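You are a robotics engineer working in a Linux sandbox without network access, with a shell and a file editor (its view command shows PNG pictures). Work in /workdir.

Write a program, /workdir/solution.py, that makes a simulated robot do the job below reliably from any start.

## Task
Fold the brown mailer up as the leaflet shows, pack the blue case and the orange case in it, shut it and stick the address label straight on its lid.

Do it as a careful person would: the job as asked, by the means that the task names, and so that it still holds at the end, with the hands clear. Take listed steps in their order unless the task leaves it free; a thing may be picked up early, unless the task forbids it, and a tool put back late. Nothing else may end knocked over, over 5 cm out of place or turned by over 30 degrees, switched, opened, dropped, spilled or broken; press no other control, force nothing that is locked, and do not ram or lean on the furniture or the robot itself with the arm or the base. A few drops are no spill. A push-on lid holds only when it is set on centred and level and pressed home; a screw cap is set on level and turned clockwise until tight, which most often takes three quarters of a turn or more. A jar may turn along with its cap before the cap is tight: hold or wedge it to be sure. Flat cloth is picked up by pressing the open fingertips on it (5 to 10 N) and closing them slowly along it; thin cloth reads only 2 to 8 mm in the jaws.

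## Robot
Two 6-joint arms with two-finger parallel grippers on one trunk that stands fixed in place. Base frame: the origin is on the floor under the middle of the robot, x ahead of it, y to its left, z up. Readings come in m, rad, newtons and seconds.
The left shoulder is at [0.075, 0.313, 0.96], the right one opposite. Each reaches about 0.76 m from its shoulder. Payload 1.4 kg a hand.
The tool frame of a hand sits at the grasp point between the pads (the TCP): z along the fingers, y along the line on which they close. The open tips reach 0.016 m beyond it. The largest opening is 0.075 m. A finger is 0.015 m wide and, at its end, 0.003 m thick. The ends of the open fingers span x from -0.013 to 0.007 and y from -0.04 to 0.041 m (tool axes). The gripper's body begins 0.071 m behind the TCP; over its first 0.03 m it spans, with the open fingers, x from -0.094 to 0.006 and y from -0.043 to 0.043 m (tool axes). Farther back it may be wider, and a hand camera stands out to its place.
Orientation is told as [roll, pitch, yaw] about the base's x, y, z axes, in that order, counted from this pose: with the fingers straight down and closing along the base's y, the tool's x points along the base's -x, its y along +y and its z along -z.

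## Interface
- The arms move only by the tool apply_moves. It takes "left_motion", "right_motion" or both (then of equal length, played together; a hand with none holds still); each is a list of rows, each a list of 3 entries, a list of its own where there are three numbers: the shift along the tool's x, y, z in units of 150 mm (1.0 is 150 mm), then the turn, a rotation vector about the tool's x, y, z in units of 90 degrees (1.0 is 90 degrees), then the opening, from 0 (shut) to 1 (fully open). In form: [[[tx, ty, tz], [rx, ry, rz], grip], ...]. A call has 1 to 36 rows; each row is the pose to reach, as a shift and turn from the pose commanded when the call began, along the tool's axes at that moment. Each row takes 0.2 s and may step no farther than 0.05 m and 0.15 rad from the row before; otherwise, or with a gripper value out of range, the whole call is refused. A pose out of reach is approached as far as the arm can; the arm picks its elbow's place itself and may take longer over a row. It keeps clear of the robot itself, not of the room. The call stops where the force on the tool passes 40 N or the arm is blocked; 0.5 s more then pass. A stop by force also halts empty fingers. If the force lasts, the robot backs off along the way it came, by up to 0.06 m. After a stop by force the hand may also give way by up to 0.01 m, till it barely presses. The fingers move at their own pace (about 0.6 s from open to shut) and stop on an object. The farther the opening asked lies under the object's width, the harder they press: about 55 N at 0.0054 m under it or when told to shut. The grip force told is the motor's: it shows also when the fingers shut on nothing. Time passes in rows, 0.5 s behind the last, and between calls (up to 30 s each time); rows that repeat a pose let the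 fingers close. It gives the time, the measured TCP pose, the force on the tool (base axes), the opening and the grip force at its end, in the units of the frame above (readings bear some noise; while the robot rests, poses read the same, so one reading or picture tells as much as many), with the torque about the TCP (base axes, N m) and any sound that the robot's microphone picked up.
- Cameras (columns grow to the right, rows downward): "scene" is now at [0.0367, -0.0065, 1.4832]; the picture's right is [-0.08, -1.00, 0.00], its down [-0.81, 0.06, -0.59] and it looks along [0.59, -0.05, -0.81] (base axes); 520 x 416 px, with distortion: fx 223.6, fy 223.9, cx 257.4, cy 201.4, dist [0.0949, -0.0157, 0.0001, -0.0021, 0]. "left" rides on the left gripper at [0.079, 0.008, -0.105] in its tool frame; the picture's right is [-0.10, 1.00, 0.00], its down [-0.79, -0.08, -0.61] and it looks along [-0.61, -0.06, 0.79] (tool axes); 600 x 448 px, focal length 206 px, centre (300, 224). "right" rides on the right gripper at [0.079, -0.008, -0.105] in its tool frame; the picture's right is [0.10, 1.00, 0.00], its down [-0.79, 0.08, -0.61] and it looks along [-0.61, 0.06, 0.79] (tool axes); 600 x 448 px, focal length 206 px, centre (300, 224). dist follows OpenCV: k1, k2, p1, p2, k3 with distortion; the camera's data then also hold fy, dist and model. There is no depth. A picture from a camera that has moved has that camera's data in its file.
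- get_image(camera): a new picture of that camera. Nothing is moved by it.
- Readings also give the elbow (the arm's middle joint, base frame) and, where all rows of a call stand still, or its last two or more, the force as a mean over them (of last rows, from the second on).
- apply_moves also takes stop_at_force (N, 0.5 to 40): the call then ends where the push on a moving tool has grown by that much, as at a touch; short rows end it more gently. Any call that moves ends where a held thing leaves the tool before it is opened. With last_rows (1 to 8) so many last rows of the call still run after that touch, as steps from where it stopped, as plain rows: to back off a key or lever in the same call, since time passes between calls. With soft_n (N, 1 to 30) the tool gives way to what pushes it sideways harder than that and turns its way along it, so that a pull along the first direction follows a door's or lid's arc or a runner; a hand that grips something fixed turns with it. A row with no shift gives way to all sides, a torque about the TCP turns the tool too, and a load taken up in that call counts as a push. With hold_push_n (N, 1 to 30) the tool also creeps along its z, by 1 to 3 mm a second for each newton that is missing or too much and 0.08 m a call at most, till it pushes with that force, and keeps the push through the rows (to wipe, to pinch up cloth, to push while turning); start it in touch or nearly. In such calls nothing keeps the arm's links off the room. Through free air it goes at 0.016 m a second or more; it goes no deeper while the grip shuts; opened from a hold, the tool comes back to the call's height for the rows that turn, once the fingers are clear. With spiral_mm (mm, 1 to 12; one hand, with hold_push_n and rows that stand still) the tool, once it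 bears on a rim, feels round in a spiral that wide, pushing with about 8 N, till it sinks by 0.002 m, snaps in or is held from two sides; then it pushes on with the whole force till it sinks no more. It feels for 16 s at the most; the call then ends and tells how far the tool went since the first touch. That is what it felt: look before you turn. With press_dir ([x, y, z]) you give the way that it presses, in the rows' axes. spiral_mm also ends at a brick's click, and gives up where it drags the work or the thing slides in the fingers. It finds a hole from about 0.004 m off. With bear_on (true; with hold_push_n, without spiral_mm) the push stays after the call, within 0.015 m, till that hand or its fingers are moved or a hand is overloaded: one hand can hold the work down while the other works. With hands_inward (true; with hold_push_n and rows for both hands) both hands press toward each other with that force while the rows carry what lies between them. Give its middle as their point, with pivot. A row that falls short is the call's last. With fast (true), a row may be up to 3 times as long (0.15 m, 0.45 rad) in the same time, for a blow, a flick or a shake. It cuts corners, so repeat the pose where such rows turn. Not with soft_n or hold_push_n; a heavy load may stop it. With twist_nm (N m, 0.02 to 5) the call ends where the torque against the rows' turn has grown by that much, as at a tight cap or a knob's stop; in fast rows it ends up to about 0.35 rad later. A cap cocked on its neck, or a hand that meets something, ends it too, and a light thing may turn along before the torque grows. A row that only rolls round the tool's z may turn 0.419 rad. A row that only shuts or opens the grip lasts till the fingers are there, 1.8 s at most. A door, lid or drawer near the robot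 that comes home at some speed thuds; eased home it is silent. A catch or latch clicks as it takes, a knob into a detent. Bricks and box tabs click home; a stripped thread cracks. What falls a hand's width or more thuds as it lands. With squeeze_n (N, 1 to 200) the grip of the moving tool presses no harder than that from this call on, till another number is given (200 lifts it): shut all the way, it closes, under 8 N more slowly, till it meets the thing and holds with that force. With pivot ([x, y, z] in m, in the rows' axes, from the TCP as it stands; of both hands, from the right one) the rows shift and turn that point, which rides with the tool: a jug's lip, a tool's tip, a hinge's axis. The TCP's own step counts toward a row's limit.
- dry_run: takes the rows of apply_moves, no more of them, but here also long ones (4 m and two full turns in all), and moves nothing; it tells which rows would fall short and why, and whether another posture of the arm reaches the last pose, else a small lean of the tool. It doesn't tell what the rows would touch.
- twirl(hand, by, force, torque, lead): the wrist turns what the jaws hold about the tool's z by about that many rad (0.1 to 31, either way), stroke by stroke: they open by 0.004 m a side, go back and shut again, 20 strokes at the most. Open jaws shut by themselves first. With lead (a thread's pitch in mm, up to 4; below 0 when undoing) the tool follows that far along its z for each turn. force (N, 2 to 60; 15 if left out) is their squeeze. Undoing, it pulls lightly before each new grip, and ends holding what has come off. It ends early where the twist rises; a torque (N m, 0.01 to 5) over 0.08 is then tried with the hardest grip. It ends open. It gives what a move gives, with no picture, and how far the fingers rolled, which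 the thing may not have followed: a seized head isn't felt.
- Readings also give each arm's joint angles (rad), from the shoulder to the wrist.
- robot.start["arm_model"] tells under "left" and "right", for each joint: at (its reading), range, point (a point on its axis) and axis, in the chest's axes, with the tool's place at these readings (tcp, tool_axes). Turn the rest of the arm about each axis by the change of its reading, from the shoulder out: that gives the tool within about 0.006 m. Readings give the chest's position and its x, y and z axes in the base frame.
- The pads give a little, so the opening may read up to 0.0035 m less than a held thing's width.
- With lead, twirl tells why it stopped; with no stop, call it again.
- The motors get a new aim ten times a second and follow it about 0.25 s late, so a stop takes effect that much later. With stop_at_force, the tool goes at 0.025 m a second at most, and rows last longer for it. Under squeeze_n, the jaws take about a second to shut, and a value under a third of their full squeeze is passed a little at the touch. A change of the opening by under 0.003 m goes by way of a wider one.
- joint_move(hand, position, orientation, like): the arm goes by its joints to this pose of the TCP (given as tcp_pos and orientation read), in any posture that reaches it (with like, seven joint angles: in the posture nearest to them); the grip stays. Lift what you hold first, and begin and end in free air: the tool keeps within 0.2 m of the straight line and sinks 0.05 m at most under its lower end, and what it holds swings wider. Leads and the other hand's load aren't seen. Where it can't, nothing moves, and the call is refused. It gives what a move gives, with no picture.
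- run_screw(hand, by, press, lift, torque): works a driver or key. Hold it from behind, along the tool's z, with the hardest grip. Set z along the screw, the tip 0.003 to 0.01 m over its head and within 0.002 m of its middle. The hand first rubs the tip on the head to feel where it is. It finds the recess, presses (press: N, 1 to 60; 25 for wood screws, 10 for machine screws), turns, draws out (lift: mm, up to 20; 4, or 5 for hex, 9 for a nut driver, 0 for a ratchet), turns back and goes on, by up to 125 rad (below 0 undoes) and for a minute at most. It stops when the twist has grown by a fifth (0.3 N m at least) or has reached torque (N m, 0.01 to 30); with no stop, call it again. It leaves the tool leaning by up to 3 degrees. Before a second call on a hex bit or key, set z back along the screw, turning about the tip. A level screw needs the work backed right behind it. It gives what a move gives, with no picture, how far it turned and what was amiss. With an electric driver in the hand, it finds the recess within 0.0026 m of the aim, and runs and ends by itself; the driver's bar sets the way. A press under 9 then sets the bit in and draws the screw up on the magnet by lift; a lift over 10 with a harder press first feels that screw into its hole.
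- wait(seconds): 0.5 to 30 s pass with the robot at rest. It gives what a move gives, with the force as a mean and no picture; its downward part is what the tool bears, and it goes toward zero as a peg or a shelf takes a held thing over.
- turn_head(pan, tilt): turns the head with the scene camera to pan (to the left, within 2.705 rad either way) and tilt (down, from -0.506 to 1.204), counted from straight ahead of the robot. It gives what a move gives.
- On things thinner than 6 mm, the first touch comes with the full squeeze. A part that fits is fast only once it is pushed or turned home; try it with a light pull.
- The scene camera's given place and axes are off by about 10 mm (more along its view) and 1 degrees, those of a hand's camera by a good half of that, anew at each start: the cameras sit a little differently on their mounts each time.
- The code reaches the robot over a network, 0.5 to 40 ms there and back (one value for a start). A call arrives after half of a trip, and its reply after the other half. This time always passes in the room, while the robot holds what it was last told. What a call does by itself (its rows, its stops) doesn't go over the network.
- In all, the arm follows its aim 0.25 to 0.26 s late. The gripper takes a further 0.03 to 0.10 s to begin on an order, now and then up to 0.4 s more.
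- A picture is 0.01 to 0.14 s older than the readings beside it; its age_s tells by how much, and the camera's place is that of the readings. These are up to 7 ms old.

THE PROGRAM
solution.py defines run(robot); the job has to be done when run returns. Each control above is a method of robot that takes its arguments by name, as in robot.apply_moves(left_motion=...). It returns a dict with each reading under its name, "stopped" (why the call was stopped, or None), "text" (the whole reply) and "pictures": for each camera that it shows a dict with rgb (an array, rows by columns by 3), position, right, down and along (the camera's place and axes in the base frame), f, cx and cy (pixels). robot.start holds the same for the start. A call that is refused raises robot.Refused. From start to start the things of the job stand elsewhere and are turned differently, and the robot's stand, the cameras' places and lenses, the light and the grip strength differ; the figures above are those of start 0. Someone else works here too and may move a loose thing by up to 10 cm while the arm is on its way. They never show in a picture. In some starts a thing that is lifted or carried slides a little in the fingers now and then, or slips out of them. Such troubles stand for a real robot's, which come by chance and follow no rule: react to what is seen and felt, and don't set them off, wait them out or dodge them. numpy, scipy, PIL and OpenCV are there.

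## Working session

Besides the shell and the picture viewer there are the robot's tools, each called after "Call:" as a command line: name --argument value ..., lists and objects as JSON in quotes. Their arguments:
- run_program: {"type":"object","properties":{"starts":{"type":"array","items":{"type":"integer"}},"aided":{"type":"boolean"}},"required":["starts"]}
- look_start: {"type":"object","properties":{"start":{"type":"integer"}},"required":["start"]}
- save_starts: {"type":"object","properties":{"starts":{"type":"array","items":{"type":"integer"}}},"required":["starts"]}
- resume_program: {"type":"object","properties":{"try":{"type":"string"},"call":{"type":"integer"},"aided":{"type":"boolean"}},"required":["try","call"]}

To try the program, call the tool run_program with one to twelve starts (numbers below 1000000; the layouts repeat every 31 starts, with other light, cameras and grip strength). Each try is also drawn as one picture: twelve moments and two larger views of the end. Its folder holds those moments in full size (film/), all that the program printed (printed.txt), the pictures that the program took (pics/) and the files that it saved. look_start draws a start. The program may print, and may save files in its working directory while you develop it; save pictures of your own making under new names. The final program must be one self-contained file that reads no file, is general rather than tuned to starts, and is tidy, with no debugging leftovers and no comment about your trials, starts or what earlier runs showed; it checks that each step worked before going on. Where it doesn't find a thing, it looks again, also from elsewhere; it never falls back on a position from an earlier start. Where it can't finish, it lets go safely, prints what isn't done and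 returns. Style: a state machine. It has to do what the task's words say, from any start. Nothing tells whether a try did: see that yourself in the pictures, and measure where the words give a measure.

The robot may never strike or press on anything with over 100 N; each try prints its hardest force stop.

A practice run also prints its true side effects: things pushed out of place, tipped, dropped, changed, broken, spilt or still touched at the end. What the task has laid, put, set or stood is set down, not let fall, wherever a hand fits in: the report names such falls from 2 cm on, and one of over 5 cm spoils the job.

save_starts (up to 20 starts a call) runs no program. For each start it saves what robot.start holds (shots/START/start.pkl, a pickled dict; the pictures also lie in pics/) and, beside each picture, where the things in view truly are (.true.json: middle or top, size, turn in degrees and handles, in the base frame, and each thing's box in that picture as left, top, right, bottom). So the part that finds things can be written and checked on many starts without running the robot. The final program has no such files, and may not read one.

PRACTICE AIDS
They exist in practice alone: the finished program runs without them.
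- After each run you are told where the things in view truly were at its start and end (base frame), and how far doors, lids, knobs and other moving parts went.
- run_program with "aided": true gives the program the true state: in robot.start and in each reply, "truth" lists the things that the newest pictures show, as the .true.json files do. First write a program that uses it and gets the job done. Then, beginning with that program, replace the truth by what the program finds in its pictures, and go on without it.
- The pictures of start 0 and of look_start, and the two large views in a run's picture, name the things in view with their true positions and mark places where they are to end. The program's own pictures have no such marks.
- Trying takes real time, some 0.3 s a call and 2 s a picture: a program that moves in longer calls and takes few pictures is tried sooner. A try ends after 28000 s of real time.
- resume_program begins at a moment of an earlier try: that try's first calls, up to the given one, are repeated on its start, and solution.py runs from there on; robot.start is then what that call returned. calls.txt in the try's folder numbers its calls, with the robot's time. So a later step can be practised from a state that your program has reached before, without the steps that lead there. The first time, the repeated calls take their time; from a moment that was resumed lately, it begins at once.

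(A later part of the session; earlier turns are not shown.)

```bash
cd /workdir; cat src/j_job.py
```

```text
# ---------------------------------------------------------------- the job, as a state machine

class Job(Skills):
    """Each state is a method that does one step, checks it and names the next state."""

    def __init__(self, robot):
        super().__init__(robot)
        self.grasp = FRONT_GRASP
        self.packed = []

    # ------------------------------------------------------------ getting ready

    def look_round(self):
        self.take(self.robot.turn_head(pan=0.0, tilt=1.0))
        self.park("right", "left")
        view = self.look()
        fit = self.find_blank(view, LOOSE)
        self.mailer = fit.thing
        if self.sight_blank(view) is None:
            raise Trouble("the flat mailer isn't to be seen")
        self.survey(view)
        self.calibrate()
        self.survey(self.look())
        for name in STATIONS:
            self.choose_station(name, but=CASES)
        return "clear_cases"

    def clear_cases(self):
        self.measure()
        for name in CASES:
            self.spot_case(name)
        balls = self.work_balls()
        for name in sorted(CASES, key=lambda name: self.cases[name]["x"]):
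            room = (self.cases[name].distance(balls[:, :3]) - balls[:, 3]).min()
            if room < 0.012:
                place, better = self.parking_place(name, balls)
                if better > room + 0.004:
                    self.move_case(name, place)
        self.park()
        for name in CASES:
            self.spot_case(name)
        return "slide_blank"

    def slide_blank(self):
        self.measure()
        for _ in range(9):
            if apart(self.mailer, self.stations["scoop"]) < 0.014:
                return "pinch_side"
            self.slide_stroke(self.slide_path()[1])
        raise Trouble("the blank doesn't slide to its place")

    # ------------------------------------------------------------ front and back wall

    def touch_end(self, m, tilt, grip):
        """Run the left hand's outer fingertip along the table up to the end of the left side. Gives the blank as it is felt there."""
        def way(r, **more):
            return end_way(m, 0, r, tilt, grip, **more)

        self.run("left", way(125, above=8), way(124, above=2), way(124, down=4), step=0.007, ramp=2)
        self.run("left", way(115, inward=4, down=4), step=0.007, ramp=1.5, rest=1)
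        miss = m.own(self["left"].tip(finger_toward(way(0).R, -EZ))) + [FLOOR_X + 114, 0, 0]
        dev_side('touch %s' % miss)  #DEV
        x, y, z = m.at(np.clip(miss[0], -6, 6), 0, np.clip(miss[2], -4, 4))
        return m.but(x=x, y=y, z=z - TABLE)

    def scoop_side(self, m):
        """Curl the end up by the friction of a pad on its edge, till it stays off the table; then slide the pad under it and pinch."""
        for tilt, lifts in ((10, (2, 10)), (14, (2, 10, 20, 31))):
            felt = self.touch_end(m, tilt, 0.55)
            self.run("left", end_way(felt, 0, 115, tilt, 0.55, inward=4), end_way(felt, 2, 115, tilt, 0.55, inward=4), step=0.005, ramp=1.5)
            self.run("left", *[end_way(felt, lift, 114, tilt, 0.55, inward=3.5, up=0.5) for lift in lifts[1:]], step=0.009, rest=len(lifts) // 2)
            dev_side('up')  #DEV
            self.run("left", end_way(felt, lifts[-1] / 3, 115, tilt, 0.55, inward=1.5), end_way(felt, lifts[-1] / 3, 127, tilt, 0.55), step=0.012)
            dev_side('off')  #DEV
        self.run("left", end_way(felt, 0, 125, 25, 0.36, above=4), end_way(felt, 0, 123, 25, 0.36, down=2), end_way(felt, 0, 114, 25, 0.36, inward=2.5, down=2), step=0.007, ramp=1.5)
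        dev_side('in')  #DEV
        self.run("left", end_way(felt, 5, 112, 35, 0.36, inward=2.5), end_way(felt, 9, 106, 50, 0.36, inward=2.5), end_way(felt, 12, 96, 62, 0.3, inward=2.5, up=0.3), step=0.007, rest=1)
        dev_side('under')  #DEV
        R = self["left"].goal.R
        finger = finger_toward(R, -EZ)
        tip = self["left"].tip(finger)
        self.run("left", at_tip(tip, R, 0.3, finger, m.way(1, 0, 0.5)), at_tip(tip, R, 0.04, finger, 0.5 * EZ))
        return self.shut("left") > 1.2

    def pinch_side(self):
        """Work a finger under the end of the left side, which is limp enough for that, while the right hand holds the blank."""
        m = self.mailer
        point = m.at(40, -10, 3)
        R = self.best_axes("right", [(m, point + EZ * 0.001, end_way(m, 0, 123, 10, 0.6))], ("floor", "table"), m.R @ heading(-20, 62, 0, -1), (0, 15, 28, 40))
        self.go("left", end_way(m, 0, 123, 10, 0.6, above=25))
        self.go("right", at_tip(point + EZ * 0.025, R))
        m = self.confirm()
        self.press_on(at_tip(m.at(40, -10, 3), R), "right", 16)
        for _ in range(4):
            if self.scoop_side(m):
                break
            self.run("left", end_way(m, 12, 130, 50, 0.55), end_way(m, 6, 125, 10, 0.55), step=0.02)
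        else:
            raise Trouble("the left hand doesn't get under the blank")
        self.lift_off("right")
        return "take_front"

    def take_front(self):
        """Lift the blank by its left side, and hand its front wall to the right hand."""
        m, station, way = self.mailer, self.stations["handover"], self["left"].goal
        self.go("right", handover_way(station, hanging(station), 0.9).back(0.075))
        over = turned(way, m.middle, EZ * wrap(station["yaw"] - m["yaw"], 360) * DEG, station.middle - m.middle)
        self.run("left", way.but(EZ * 0.03), over.but(EZ * 0.04), lifted_way(station), step=0.02)
        self.wait(1.5)
        self.mailer = hanging(station)
        sway = {"x": 0.012, "y": 0.012, "yaw": 5, "roll": 6, "pitch": 6, "back": 1, "left outer": 6, "left inner": 8}
        self.run("right", handover_way(station, self.measure(sway), 0.9).back(0.045), step=0.02)
        way = handover_way(station, self.measure(sway), 0.9)
        self.run("right", way, step=0.015)
        self.run("right", way.but(grip=0.16), rest=1)
        if self.shut("right") < 1.2:
            raise Trouble("the right hand missed the front wall")
        self.let_go("left", 0.6, 0.04)
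        return "raise_floor"

    def measure_grasp(self, free, cameras=("scene",)):
        """See the mailer, and with it where the right hand holds the front wall."""
        R, t = self.measure(free, cameras).frames["front"]
        (x, y, _), fingers = (self["right"].tip() - t) @ R * 1000, self["right"].pose[1][:, 2] @ R
        self.grasp = x, -FLOOR_Y - y, np.degrees(np.arctan2(-fingers[0], fingers[1]))
        note("grasp", np.array(self.grasp))  #DEV

    def hold_front(self, *steps, **options):
        """Take the front wall through (mailer, push) pairs."""
        self.run("right", *[front_way(m, self.grasp, push) for m, push in steps], **options)
        self.mailer = steps[-1][0]
        if self["right"].gap < 0.0012:
            raise Trouble("the front wall has slipped out of the right hand")

    def raise_floor(self):
        """Stand the floor up about the back crease, while the left hand holds the back wall down."""
        self.hold_front((self.stations["raising"].but(plate=20, front=8, z=0.008), (0, 0)), step=0.015)
        self.mailer = self.stations["raising"].but(propped=1, pitch=-16, back=7, front=9)
        self.measure_grasp({"pitch": 4, "roll": 3, "front": 4, "back": 4})
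        m = self.stations["raising"].but(plate=20, front=8)
        point = m.at(-25, 80, 3)
        scenes = [(m.but(plate=a), point + EZ * 0.001, front_way(m.but(plate=a), self.grasp)) for a in (20, 82)]
        R = self.best_axes("left", scenes, ("back", "lid", "table"), m.R @ aim(lean(15, 126), rot_z(200 * DEG)[:, 0]), (0, 15, 28, 40))
        self.go("left", at_tip(point + EZ * 0.04, R))
        self.run_both({"left": at_tip(point + EZ * 0.014, R), "right": front_way(m, self.grasp)}, step=0.012)
        self.press_on(at_tip(point, R), "left", 16)
        self.mailer = m.but(plate=22, front=5)
        self.measure_grasp({"plate": 3, "front": 4, "lid": 3})
        m = self.mailer.but(front=3, lid=0)
        for plate in (35, 60, 82):
            c, s = np.cos(plate * DEG), np.sin(plate * DEG)
            self.hold_front((m.but(plate=plate), (2 * s + plate / 20 * c, 2 * c - plate / 20 * s)), step=0.015)
        self.lift_off("left", 0.02)
        self.park("left")
        return "crease_back"

    def crease_back(self):
        """Turn the blank to where the right hand can bend the back crease right over, and then to where its sides are folded."""
        m, there = self.mailer.but(yaw=wrap(self.mailer["yaw"], 360), front=2), self.stations["creasing"]
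        self.hold_front((m.but(plate=76, z=0.005), (0, 0)), *[(spun(m, there, t).but(plate=76 + 10 * t, z=0.008), (0, 0)) for t in np.linspace(0, 1, 7)])
        for plate, push in ((88, (0, -2)), (95, (1.5, -6)), (108, (1, -6)), (120, (0, -6)), (132, (-1, -5)), (143, (-1.5, -4))):
            self.hold_front((there.but(plate=plate), push), step=0.012)
        self.hold_front((there.but(plate=146), (-1.5, -4)))
        self.wait(30)
        self.hold_front((there.but(plate=120), (0, -3)), (there.but(plate=100, z=0.008), (0, 0)))
        m = self.stations["left"]
        self.hold_front(*[(spun(there, m, t ** 4).placed((0, FLOOR_Y), spun(there, m, t ** 4).at(0, FLOOR_Y, 0), there["yaw"] + (m["yaw"] - there["yaw"]) * t)
                           .but(plate=84 - 36 * t ** 0.5, front=2, z=0.01), (0, 0)) for t in np.linspace(0, 1, 6)])
        self.hold_front((m.but(plate=36, front=4, z=0.004), (0, 0)), (m.but(plate=20, front=24), (0, -2)), (m.but(front=52), (0, -3)),
                        (m.but(front=75), (0, -4)), (m.but(front=92), (0, -5)), step=0.015)
        self.fold(back=78, front=90)
        self.measure_grasp({"back": 8, "lid": 3, "front": 3})
        return "left_ears"

    # ------------------------------------------------------------ the sides

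    def fold_ears(self, hand):
        s = -SIDE[hand]
        for wall, k in (("back", 1), ("front", -1)):
            usual = aim(lean(40, 90 - 90 * s - 25 * k * s), -s * EX)
            self.overbend(hand, "%s %s ear" % (hand, wall), (s * (EAR_X + 31), k * (FLOOR_Y + 27)), 158, 1.3, usual, (20, 30, 40, 50, 60),
                          [self.mailer.but(back=92)] * (wall == "back"))

    def left_ears(self):
        self.hold_front((self.mailer.but(front=92), (0, -12)), ramp=4)
        self.fold_ears("left")
        self.measure({"back": 6, "lid": 3})
        return "left_side"

    def under_side(self, hand, tipped):
        """Tip the box with the other hand, so that a fingertip gets under a side that lies flat, and set it down again."""
        m, other = self.mailer, OTHER[hand]
        self.go(hand, side_way(m, hand, 0, 0, 60, r=76, y=-20, off=0, above=20))
        hold = self.ease(other)
        self.run(other, tipped(hold, 1), step=0.02)
        self.run(hand, side_way(m, hand, 0, 0, 60, r=36, y=-20, off=0, above=13), step=0.015)
        self.run_both({hand: [side_way(m, hand, 20, 0, 60, y=-16, press=1), side_way(m, hand, 25, 0, 59, press=1.3), side_way(m, hand, 30, 0, 56, press=1.3)],
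                       other: [tipped(hold, 0.5), hold, hold.but(push=-14 * EZ)]}, step=0.012, ramp=5)

    def stand_side(self, hand, **options):
        m = self.mailer
        self.run(hand, side_way(m, hand, 50, 0, 42, press=1.2), side_way(m, hand, 70, 0, 25, press=1.3), side_way(m, hand, 90, 5, 10, press=1.5), step=0.012, **options)

    def nudge_back(self):
        """Push the back wall upright by the lid's left wing; it has sagged since it was creased."""
        m = self.mailer
        states = [m.but(back=angle) for angle in (m["back"] - 10, m["back"], 86, 96)]
        spots = [state.on("left wing", -88, 140, -6) for state in states]
        scenes = [(max(state, m, key=lambda m: m["back"]), point, None) for state, (point, _) in zip(states, spots)]
        R = self.best_axes("left", scenes, ("left wing",), m.R @ aim(lean(45, 170), -EY), (20, 30, 40, 50, 60))
        ways = [at_tip(point, R, push=Q[:, 2] * force) for (point, Q), force in zip(spots, (0, 0.2, 0.5, 0.8))]
        self.go("left", ways[0])
        self.run("left", *ways[1:], step=0.015, rest=2)
        self.run("left", ways[2].back(0), ways[1].back(0), ways[1].back(0).but(m.way(-0.05, 0, 0)), step=0.015)
        self.fold(back=85)

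    def roll_side(self, hand):
        """Roll a side over the ears and squeeze it, till the tab of its inner wall is in the floor."""
        m = self.mailer
        self.stand_side(hand)
        self.run(hand, side_way(m, hand, 92, 30, 5, r=36, off=4, press=2), step=0.012)
        for rolled, r, outside, pull in ((60, 34, 0, (-2, -2)), (80, 34, 18, (-1.5, -3)), (95, 34, 16, (-1.5, -3.5)), (112, 34, 12, (-1.5, -4)),
                                         (128, 35, 2, (-1, -4)), (150, 39, 2, (0, -2)), (162, 44, 2, (0, -1))):
            inside = abs(m.own(side_way(m, hand, 92, rolled, 0, r, off=0).tip)[0])
            grip = (85 + outside - inside) / 75 if outside else 0.6
            self.run(hand, side_way(m, hand, 92, rolled, 0, r, off=0, grip=grip, pull=pull), step=0.012)
        self.fold(side_done(hand))

    def seat_side(self, hand):
        """Squeeze a rolled side lightly and stroke it downward, till the tab of its inner wall clicks into the floor."""
        way, clicks = side_grip(self.mailer, hand).but(EZ * 0.003), self.clicks
        self.run(hand, way, rest=6, squeeze_n=20, step=0.005)
        width = self[hand].gap
        note('grip', self.reply[hand + '_grip_force']); dev_side('shut')  #DEV
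        if not 0.005 < width < 0.014:
            raise Trouble("the %s side didn't roll over" % hand)
        for pinch in (0.0002, 0.0006, 0.001):
            light = way.but(grip=(width - pinch) / OPENING)
            self.run(hand, light.but(grip=0.18), light, rest=3, squeeze_n=200)
            note('grip', self.reply[hand + '_grip_force']); dev_side('light')  #DEV
            self.run(hand, light.but(push=-14 * EZ), light.but(-EZ * 0.011, push=-14 * EZ), ramp=4, step=0.003, rest=2)
            note('grip', self.reply[hand + '_grip_force']); dev_side('down')  #DEV
            self.run(hand, light.but(-EZ * 0.008), ramp=8)
            self.run(hand, way.but(-EZ * 0.008, grip=0.18), rest=1)
            self.run(hand, way.but(grip=0.18), step=0.005)
            if self.clicks > clicks:
                return
        raise Trouble("the tab of the %s side didn't click home" % hand)

    def left_side(self):
        self.under_side("left", lambda hold, share: hold.but(EZ * 0.04 * share))
        m = self.measure({"back": 4, "left outer": 10} | self.side_guess("left", 30))
        self.stand_side("left", rest=3)
        self.run("left", side_way(m, "left", 60, 0, 30), side_way(m, "left", 35, 0, 50), side_way(m, "left", 35, 0, 50, r=80), step=0.015)
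        self.fold(side_folds("left", 50, 0))
        self.nudge_back()
        m = self.mailer
        self.go("left", side_way(m, "left", 35, 0, 50, r=80))
        self.run("left", side_way(m, "left", 35, 0, 50))
        self.roll_side("left")
        self.seat_side("left")
        return "swap_hands"

    def side_guess(self, hand, outer):
        self.fold(side_folds(hand, outer, 0))
        return {hand + " inner": 8}

    def swap_hands(self):
        """Hold the box by its finished side, and carry it to where the right hand has room."""
        self.shut("left", 50, side_grip(self.mailer, "left"))
        self.let_go("right", 0.25, 0.07)
        self.fold(front=83)
        self.go("right", PARK["right"].but([0.05, 0.12, 0]))
        self.carry_box(self.stations["right"])
        self.run("left", self["left"].goal.but(push=-12 * EZ), ramp=4)
        self.measure({"back": 3, "lid": 3})
        return "right_side"

    def right_side(self):
        self.fold_ears("right")
        m = self.measure({"back": 3, "lid": 3})
        self.under_side("right", lambda hold, share: turned(hold, m.at(-85, 0, 0), m.way(0, -12 * DEG * share, 0)).but(push=-3 * EZ))
        self.measure({"back": 3, "right outer": 10} | self.side_guess("right", 30))
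        self.roll_side("right")
        self.seat_side("right")
        self.let_go("right", 0.4, 0.08)
        self.park("right")
        self.choose_station("closing")
        self.carry_box(self.stations["closing"])
        self.let_go("left", 0.45, 0.08)
        self.fold(BOXED)
        return "pack"

    # ------------------------------------------------------------ packing and closing

    def pack(self):
        self.park()
        for name, x in zip(sorted(CASES), (30, -30)):
            if name not in self.packed:
                self.spot_case(name)
                self.measure({"back": 3, "lid": 3})
                case = self.take_case(name)
                self.run("left", case_grip(case, 0).but(EZ * 0.075), step=0.025)
                m = self.confirm({"back": 3, "lid": 3})

                def way(y, z, grip=0.0):
                    return case_grip(Case(x=m.at(x, y, 0)[0], y=m.at(x, y, 0)[1], z=z / 1000, yaw=m["yaw"]), grip)

                self.go("left", way(-8, 76))
                self.run("left", way(6, 62), way(6, 40), way(4, 10), way(4, 3).but(push=-1.5 * EZ), step=0.012, rest=1)
                self.run("left", way(4, 3, 0.69), rest=1, squeeze_n=200)
                self.run("left", way(2, 30, 0.69), way(-8, 85, 0.69), step=0.02)
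                self.packed.append(name)
                self.park("left")
        return "fold_wings"

    def hold_flap(self, hand):
        way = flap_grip(self.mailer.but(flap=max(10, self.mailer["flap"])), hand, 25, 14, 0.8)
        self.go(hand, way.back(0.06))
        self.run(hand, way, step=0.015)
        self.fold(lid=-1, flap=28)
        if self.shut(hand, 40, flap_grip(self.mailer, hand, 20, 12, 0)) < 1.2:
            raise Trouble("the %s hand missed the tuck flap" % hand)
        self.run(hand, flap_grip(self.mailer, hand, 20, 12, 0, (0, -3)))

    def fold_wings(self):
        for hand in ("right", "left"):
            s = -SIDE[hand]
            self.measure({"back": 3, "lid": 4, "flap": 6})
            self.hold_flap(OTHER[hand])
            self.measure({"back": 3, "lid": 5, "flap": 8})
            self.overbend(hand, hand + " wing", (s * (LID_X + 32), 160), 172, 2.2, aim(lean(50, 90 - 100 * s), -s * EX), (30, 45, 60, 75))
            self.fold({hand + " wing": 95})
            self.park(hand)
            if hand == "right":
                self.let_go("left", 0.8, 0.07)
                self.fold(lid=0, flap=8, back=83)
                self.park("left")
        return "bend_flap"

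    def bend_flap(self):
        """Crease the tuck flap with the right hand, which still holds it."""
        m = self.mailer.but(back=81)
        for lid, tilt in ((-8, 35), (-18, 55), (-22, 72), (-24, 85)):
            self.run("right", flap_grip(m.but(lid=lid, flap=tilt + 9 - lid), "right", tilt, 12, 0, (0.5, -5)), step=0.015)
        self.run("right", flap_grip(m.but(back=83, lid=-3, flap=65), "right", 55, 12, 0), step=0.02)
        self.let_go("right", 0.8, 0.07)
        self.fold(back=83, lid=0, flap=56)
        self.park("right")
        self.measure({"back": 3, "lid": 4, "flap": 10})
        return "tuck_lid"

    def tuck_lid(self):
        """Hold the flap bent between the left fingertips and bring the lid down, then press it shut with the right hand."""
        m = self.mailer.but(back=83, lid=0)
        self.go("left", flap_press(m, 5, 1, off=25))
        self.run("left", flap_press(m, 5, 1, off=4), step=0.01)
        for lid, flap, tilt, grip, press, down in ((5, m["flap"] + 16, 5, 1, 0.3, 1.5), (8, 95, 0, 0.9, 1, 2), (8, 112, 0, 0.65, 1.3, 2)):
            self.run("left", flap_press(m.but(lid=lid, flap=flap), tilt, grip, press=press, down=down), step=0.01)
        for back, lid, flap, tilt, down, forward in ((84, 8, 130, 0, 2, 0), (85, 10, 140, 0, 2, 0), (90, 20, 140, 8, 3, 0.5), (90, 32, 140, 16, 3, 0.5), (90, 45, 132, 20, 2.5, 0),
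                                                     (90, 56, 120, 20, 2.5, 0), (90, 65, 110, 20, 2.5, 0), (90, 73, 104, 20, 2.5, 0)):
            self.run("left", flap_span(m.but(back=back, lid=lid, flap=flap), tilt, 32 if lid < 60 else 26, down, forward), step=0.01)
        self.mailer = m = m.but(lid=84, flap=86)
        self.go("right", lid_press(m, off=25), margin=0.005)
        self.run("right", lid_press(m, off=4), lid_press(m, press=3), step=0.008)
        way = self["left"].goal.back(0, 0.9)
        self.run("left", way.but(m.way(0, -0.012, 0.006)), way.but(m.way(-0.02, -0.015, 0.06)), step=0.01)
        self.park("left")
        self.run("right", lid_press(m.but(lid=90), press=3), lid_press(m.but(lid=95), press=4), lid_press(m.but(lid=97), press=6), step=0.008, rest=1)
        way = self["right"].goal
        self.run("right", way.but(m.way(0, -0.008, 0), push=m.way(0, -2.5, -6)), step=0.004, rest=2)
        self.lift_off("right", 0.05)
        self.fold(SHUT)
        self.park()
        self.measure({"back": 3, "lid": 5})
        return "take_label"

    # ------------------------------------------------------------ the label

    def take_label(self):
        self.find_label(self.look())
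        self.go("right", label_way(self.label, 0, -62, 13, 0.5))
        fit = Fit(self.label, [self.look("right")], {"x": 0.004, "y": 0.004, "yaw": 3}, "bright")
        note("label", self.label, fit)  #DEV
        label = self.label
        self.run("right", label_way(label, 0, -24, 1, 0.5), step=0.01)
        self.shut("right", 20)
        self.run("right", *[label_way(label, 0, y, z, 0) for y, z in ((-24, 13), (-20, 25), (-14, 45), (-10, 75))], step=0.005)
        return "stick_label"

    def stick_label(self):
        m = self.measure()
        self.go("right", label_way(m, LABEL_X, -8, 120, 0, 30))
        self.look("right")
        self.run("right", label_way(m, LABEL_X, -8, 95, 0, 30), label_way(m, LABEL_X, -9, 87, 0, 30), step=0.006)
        self.run("right", label_way(m, LABEL_X, -13, 76, 0, 27), label_way(m, LABEL_X, -14, 67, 0), label_way(m, LABEL_X, -14, 62, 0, down=1), step=0.004, rest=1)
        self.go("left", wipe_way(m, LABEL_X, 30, 85), margin=0.008)
        self.run("left", wipe_way(m, LABEL_X, 30, 64), wipe_way(m, LABEL_X, 30, 58, 2), wipe_way(m, LABEL_X, 30, 58, 6), step=0.006, rest=1)
        self.run("right", label_way(m, LABEL_X, -14, 67, 0.16), rest=1, squeeze_n=200)
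        self.run("right", label_way(m, LABEL_X, -35, 68, 0.16), label_way(m, LABEL_X, -50, 80, 0.16), step=0.004)
        self.park("right")
        self.run("left", wipe_way(m, LABEL_X, 5, 58, 6), wipe_way(m, LABEL_X, -24, 58, 6), step=0.006)
        self.lift_off("left", 0.05)
        self.park()
        self.look()
        return None

    def work(self, state="look_round"):
        while state:
            dev_state(self, state)  #DEV
            try:
                state = getattr(self, state)()
            except Moved as trouble:
                note("MOVED", trouble)  #DEV
                if state not in ("clear_cases", "slide_blank", "pack"):
                    raise
                self.park()
```

```bash
cd /workdir; cat dev/hooks.py dev/lib.py dev/vw.py dev/show.py
```

```text
# ---- development hooks
import pickle, time, os, traceback
np.set_printoptions(precision=1, suppress=True, linewidth=250)
LOG = open('log.txt', 'a')
TRUTH, CLOCK, VIEWS = {}, [0.0], []
def true_state(name):
    t = TRUTH.get(name)
    return t and dict(x=t['centre'][0], y=t['centre'][1], yaw=t['yaw'])
def true_folds():
    return {n[13:].replace('wall top','top').replace(' wall','').replace('lid wing','wing').replace('tuck ',''): t['now'] for n, t in TRUTH.items() if 'now' in t and 'mailer' in n}
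short = lambda n: ''.join(w[0] for w in n.split()) if ' ' in n else n
def show(a):
    if isinstance(a, Fit): return '%s n%d/%.2f' % (show(a.thing), a.count, a.share) + ' sd ' + ' '.join('%.1f' % (v * (1000 if k in 'xyz' else 1)) for k, v in a.spread.items())
    if isinstance(a, Thing): return '<' + ' '.join('%s %.0f' % (short(k), v * (1000 if k in ('x', 'y', 'z') else 1)) for k, v in a.state.items() if not isinstance(a, Mailer) or k in ('x', 'y', 'z', 'yaw', 'roll', 'pitch', 'plate', 'front', 'back', 'lid', 'flap')) + '>'
    if isinstance(a, float): return '%.3f' % a
    return str(a).replace('array', '').replace('\n', '')
def note(*a): print('%4.0f' % CLOCK[0], *map(show, a), file=LOG, flush=True)
def dev_truth(reply):
    if 'truth' in reply: TRUTH.update({t['name']: t for t in reply['truth']})
SEEN = {}
def dev_folds(force=False):
    out = []
    for k, v in sorted(true_folds().items()):
        if abs(v - SEEN.get(k, 0)) > (1.5 if k == 'back' else 2.5) or (force and abs(v) > 3): SEEN[k] = v; out.append('%s %.0f' % (short(k), v))
    return ' '.join(out)
def dev_off(m):
    t = TRUTH.get('brown mailer')
    if not t or not m: return ''
    R, c = m.frames['floor']; d = (np.array(t['centre']) - (c + R[:, 2] * .0012)) @ rot_z(m['yaw'] * DEG) * 1000
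    return 'm %.0f %.0f %.0f' % tuple(d) + (' %.0fd' % wrap(t['yaw'] - m['yaw'], 360) if t['tilt'] < 60 else '') + (' t%d' % t['tilt'] if t['tilt'] else '')
LAST = {}
def dev_reply(rig, reply):
    CLOCK[0] = reply.get('time', CLOCK[0]); dev_truth(reply); LAST['n'] = LAST.get('n', 0) + 1
    for l in reply['text'].split('\n'):
        if l and (':' not in l or any(k in l for k in ('reach', 'sound', 'heard', 'click', 'stop'))) and 'so far' not in l: note('   >>', l[:200])
def dev_moved(rig, paths, ok):
    names = [f.name for f in traceback.extract_stack() if f.name not in ('run', 'run_both', 'move', 'dev_moved', 'work', '<module>', '<lambda>')]
    m = getattr(rig, 'mailer', None); folds = dev_folds()
    if not m or ('go' in names and not folds and ok) or 'calibrate' in names: return
    o = ['  .' + names[-1][:10]]
    for h in paths:
        a = rig[h]; Z = rot_z(m['yaw'] * DEG); w = paths[h][-1]
        o.append('%s(%.0f %.0f %.0f) lag(%.0f %.0f %.0f) g%.1f' % (h[0], *((a.tip() - m.middle * [1, 1, 0] - EZ * TABLE) @ Z * 1000), *((a.tip() - w.tip) @ Z * 1000), a.gap * 1000))
    note(*o, folds, '|', dev_off(m))
def dev_fit(cell, fit, free, views=()):
    if views: dev_save('fit_%d' % views[0].number, dict(state=fit.thing.state, views=[v.number for v in views], free=free, start=cell.mailer.state))
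    T = true_folds(); m = fit.thing
    note('  fit n%d/%.2f' % (fit.count, fit.share), dev_off(m), *['%s %.0f(%s)' % (short(k), m[k] * (1000 if k in 'xyz' else 1), '%.0f' % T[k] if k in T else '') for k in free or {} if k not in ('x', 'y', 'yaw')])
STOP = []
class Halt(Exception): pass
CALLS = [0]
class Counted:
    def __init__(s, robot): s._r = robot
    def __getattr__(s, name):
        f = getattr(s._r, name)
        if name in ('start', 'Refused'): return f
        def call(**k):
            CALLS[0] += 1; r = f(**k); CLOCK[0] = r.get('time', CLOCK[0]); return r
        return call
def dev_state(cell, state):
    note('STATE', state, '#%d' % CALLS[0], 'at', cell.mailer, dev_folds(True), 'cpu %.0f' % time.process_time())
    dev_save('at_%s' % state, freeze(cell.__dict__) | {'_time': CLOCK[0], '_call': CALLS[0]})
    if state in STOP: raise Halt()
def dev_run(robot, stop=(), state=None, before=None):
    import glob
    STOP.extend(stop); dev_truth(robot.start); robot = Counted(robot); t = robot.start.get('time', 0)
    if t > 0:
        for path in sorted(glob.glob('/workdir/runs/*/at_*.pkl'), key=os.path.getmtime, reverse=True):
            d = pickle.load(open(path, 'rb'))
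            if abs(d['_time'] - t) < 0.08 and (not state or path.endswith('at_%s.pkl' % state)): break
        else: note('NO STATE FOR', t); return
        job = object.__new__(Job); job.__dict__.update(getattr(Job, 'dev_defaults', {})); job.__dict__.update(thaw(d)); job.robot, job.reply = robot, robot.start
        state = os.path.basename(path)[3:-4]; CALLS[0] = d.get('_call', 0); CLOCK[0] = t; note('resumed', path)
    else: job = Job(robot)
    try:
        if before: state = before(job) or state
        job.work(*[state] * bool(state)); note('DONE', dev_folds(True))
    except Halt: note('HALT')
    except Exception as e: note('FAIL', repr(e)[:150], [(f.name, f.lineno) for f in traceback.extract_tb(e.__traceback__)][2:], dev_folds(True))
    return job
def dev_side(tag):
    T = true_folds(); a, b, c = (T.get('left ' + k, 0) for k in ('outer', 'top', 'inner'))
    note('  side', tag, '%.1f %.1f %.1f' % (a, b, c), 'end %.1f' % (55.2 * np.sin(a * DEG) + 6.5 * np.sin((a + b) * DEG) + 53.3 * np.sin((a + b + c) * DEG)))
def dev_view(cell, camera, view, reply):
    dev_truth(reply)
    if 'truth' in reply or True:
        v = dict(view.__dict__); v['rgb'] = cv2.imencode('.png', np.uint8(np.clip(view.rgb + .5, 0, 255)))[1]; v['open'] = cv2.imencode('.png', np.uint8(view.open))[1]
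        n = len(VIEWS); VIEWS.append(camera); view.number = n
        with open('views.pkl', 'ab') as f: pickle.dump(dict(n=n, t=CLOCK[0], camera=camera, view=v, belief=cell.mailer and cell.mailer.state, truth=dict(TRUTH)), f)
def dev_save(name, data): pickle.dump(data, open(name + '.pkl', 'wb'))
def freeze(o):
    if isinstance(o, Thing): return ('thing', type(o).__name__, o.state)
    if isinstance(o, (Way, Arm, Bench)): return ('object', type(o).__name__, freeze(o.__dict__))
    if isinstance(o, dict): return {k: freeze(v) for k, v in o.items() if k not in ('robot', 'reply')}
    if isinstance(o, list): return [freeze(v) for v in o]
    return o
def thaw(o):
    if isinstance(o, tuple) and o and isinstance(o[0], str) and o[0] == 'thing': return globals()[o[1]](**o[2])
    if isinstance(o, tuple) and o and isinstance(o[0], str) and o[0] == 'object':
        x = object.__new__(globals()[o[1]]); x.__dict__.update(thaw(o[2])); return x
    if isinstance(o, dict): return {k: thaw(v) for k, v in o.items()}
    if isinstance(o, list): return [thaw(v) for v in o]
    return o
def dev_keep(cell, name):
    dev_save(name, freeze(cell.__dict__)); note('kept', name, cell.reply['time'])
def compare(cell, tag=''):
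    o = [tag]
    for name, t in (('brown mailer', cell.mailer), ('blue case', cell.cases.get('blue')), ('orange case', cell.cases.get('orange')), ('address label', cell.label)):
        s = true_state(name)
        if s and t: o.append('%s %.0f %.0f %.1f' % (name[:4], (t['x'] - s['x']) * 1e3, (t['y'] - s['y']) * 1e3, wrap(t['yaw'] - s['yaw'], 180)))
    note('belief-truth', *o)
import sys,os,glob,pickle,json,time
exec(compile(''.join(open(f).read() for f in sorted(glob.glob('/workdir/src/[a-y]_*.py')))+open('/workdir/dev/hooks.py').read().replace("open('log.txt', 'a')","sys.stdout"),'lib','exec'))
def overlay(view,things,scale=1,crop=None):
    im=cv2.resize(np.uint8(np.clip(view.rgb[...,::-1]*(0.7+0.3*view.open[...,None]),0,255)),None,fx=scale,fy=scale,interpolation=cv2.INTER_CUBIC); U=[]
    for t,col in things:
        i,p,n=skyline(view,t,rim_of(t)); u=(view.project(carried(t.slabs(),i,p))+.5)*scale-.5 if len(i) else []; U+=list(u)
        for q in u: cv2.circle(im,tuple(np.int32(q*8)),5,col,-1,cv2.LINE_AA,3)
    if crop and U:
        U=np.array(U); c=(U.min(0)+U.max(0))/2; s=max(np.ptp(U[:,0])/crop[0],np.ptp(U[:,1])/crop[1])*1.25; s=max(s,.6)
        im=cv2.warpAffine(im,np.array([[1/s,0,crop[0]/2-c[0]/s],[0,1/s,crop[1]/2-c[1]/s]]),crop,flags=cv2.INTER_AREA)
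    elif crop: im=cv2.resize(im,crop)
    return im
def sheet(ims,n=5,f='/workdir/my/a.png',names=None):
    ims=[i.copy() for i in ims]
    for i,t in zip(ims,names or []): cv2.putText(i,str(t),(3,14),0,.45,(0,255,0),1)
    while len(ims)%n: ims.append(ims[0]*0)
    cv2.imwrite(f,np.vstack([np.hstack(ims[i:i+n]) for i in range(0,len(ims),n)]))
def rundir(n): return sorted(glob.glob('/workdir/runs/%03d_*'%n[0]+str(n[1]) if isinstance(n,tuple) else '/workdir/runs/%03d_*'%n))[0]
def load_views(d):
    out=[]
    with open(d+'/views.pkl','rb') as f:
        while True:
            try: r=pickle.load(f)
            except EOFError: return out
            v=object.__new__(View); v.__dict__.update(r['view']); v.rgb=np.float32(cv2.imdecode(v.rgb,-1)); v.open=np.float32(cv2.imdecode(v.open,-1)); r['view']=v; out.append(r)
def load_cell(path,cls=None):
    c=object.__new__(cls or globals().get('Job',Cell)); c.__dict__.update(thaw(pickle.load(open(path,'rb')))); return c
# usage: vw.py RUN START n1 n2 ... (negative from the end; or t=LO:HI): views with the truth (green, shifted by OFFSET) and belief before the fit (red)
import sys; sys.path.insert(0,'/workdir/dev')
from lib import *
def true_mailer(r):
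    T=r['truth']; TRUTH.clear(); TRUTH.update(T); return true_folds()
d=rundir((int(sys.argv[1]),int(sys.argv[2]))); V=load_views(d); a=sys.argv[3:]
if not a: print([(v['n'],v['camera'][0],round(v['t'])) for v in V]); sys.exit()
S=[v for v in V if float(a[0][2:].split(':')[0])<=v['t']<=float(a[0].split(':')[1])] if a[0].startswith('t=') else [V[int(k)] for k in a]
F=[pickle.load(open(f,'rb')) for f in glob.glob(d+'/fit_*.pkl')]
ims=[]
for v in S:
    things=[(Mailer(**f['state']),(0,255,0)) for f in F if v['n'] in f['views']] or [(Mailer(**v['belief']),(0,0,255))]
    im=overlay(v['view'],things[:1],2,(500,400)); ims.append(im)
sheet(ims,min(3,len(ims)),names=['%d %s %.0f'%(v['n'],v['camera'],v['t']) for v in S])
import sys,glob,cv2,numpy as np,os
# usage: show.py runprefix [names...|last N] ; hand pictures turned upright
d=sorted(glob.glob(f'/workdir/runs/{int(sys.argv[1]):03d}_*'))[0]
fs=sorted(glob.glob(d+'/pics/*.png'))
a=sys.argv[2:]
if a[0]=='last': fs=fs[-int(a[1]):]
elif a[0]=='film': fs=sorted(glob.glob(d+'/film/*.png'))
else: fs=[f for n in a for f in fs if int(os.path.basename(f).split('_')[0])==int(n)]
ims=[]
for f in fs:
    im=cv2.imread(f)
    if 'scene' in f or 'film' in f:
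        h,w=im.shape[:2]; im=cv2.resize(im[int(h*.27):int(h*.27)+int(w*.44*448/600),int(w*.28):int(w*.72)],(600,448),interpolation=cv2.INTER_CUBIC)
    else: im=cv2.rotate(im,cv2.ROTATE_180)
    cv2.putText(im,os.path.basename(f)[:-4],(3,18),0,0.6,(0,255,0),2); ims.append(im)
n=2 if len(ims) in(2,4) else min(3,len(ims))
while len(ims)%n: ims.append(ims[0]*0)
o=np.vstack([np.hstack(ims[i:i+n]) for i in range(0,len(ims),n)])
if o.shape[1]>1500: o=cv2.resize(o,None,fx=0.8,fy=0.8,interpolation=cv2.INTER_AREA)
cv2.imwrite('/workdir/my/a.png',o)
```

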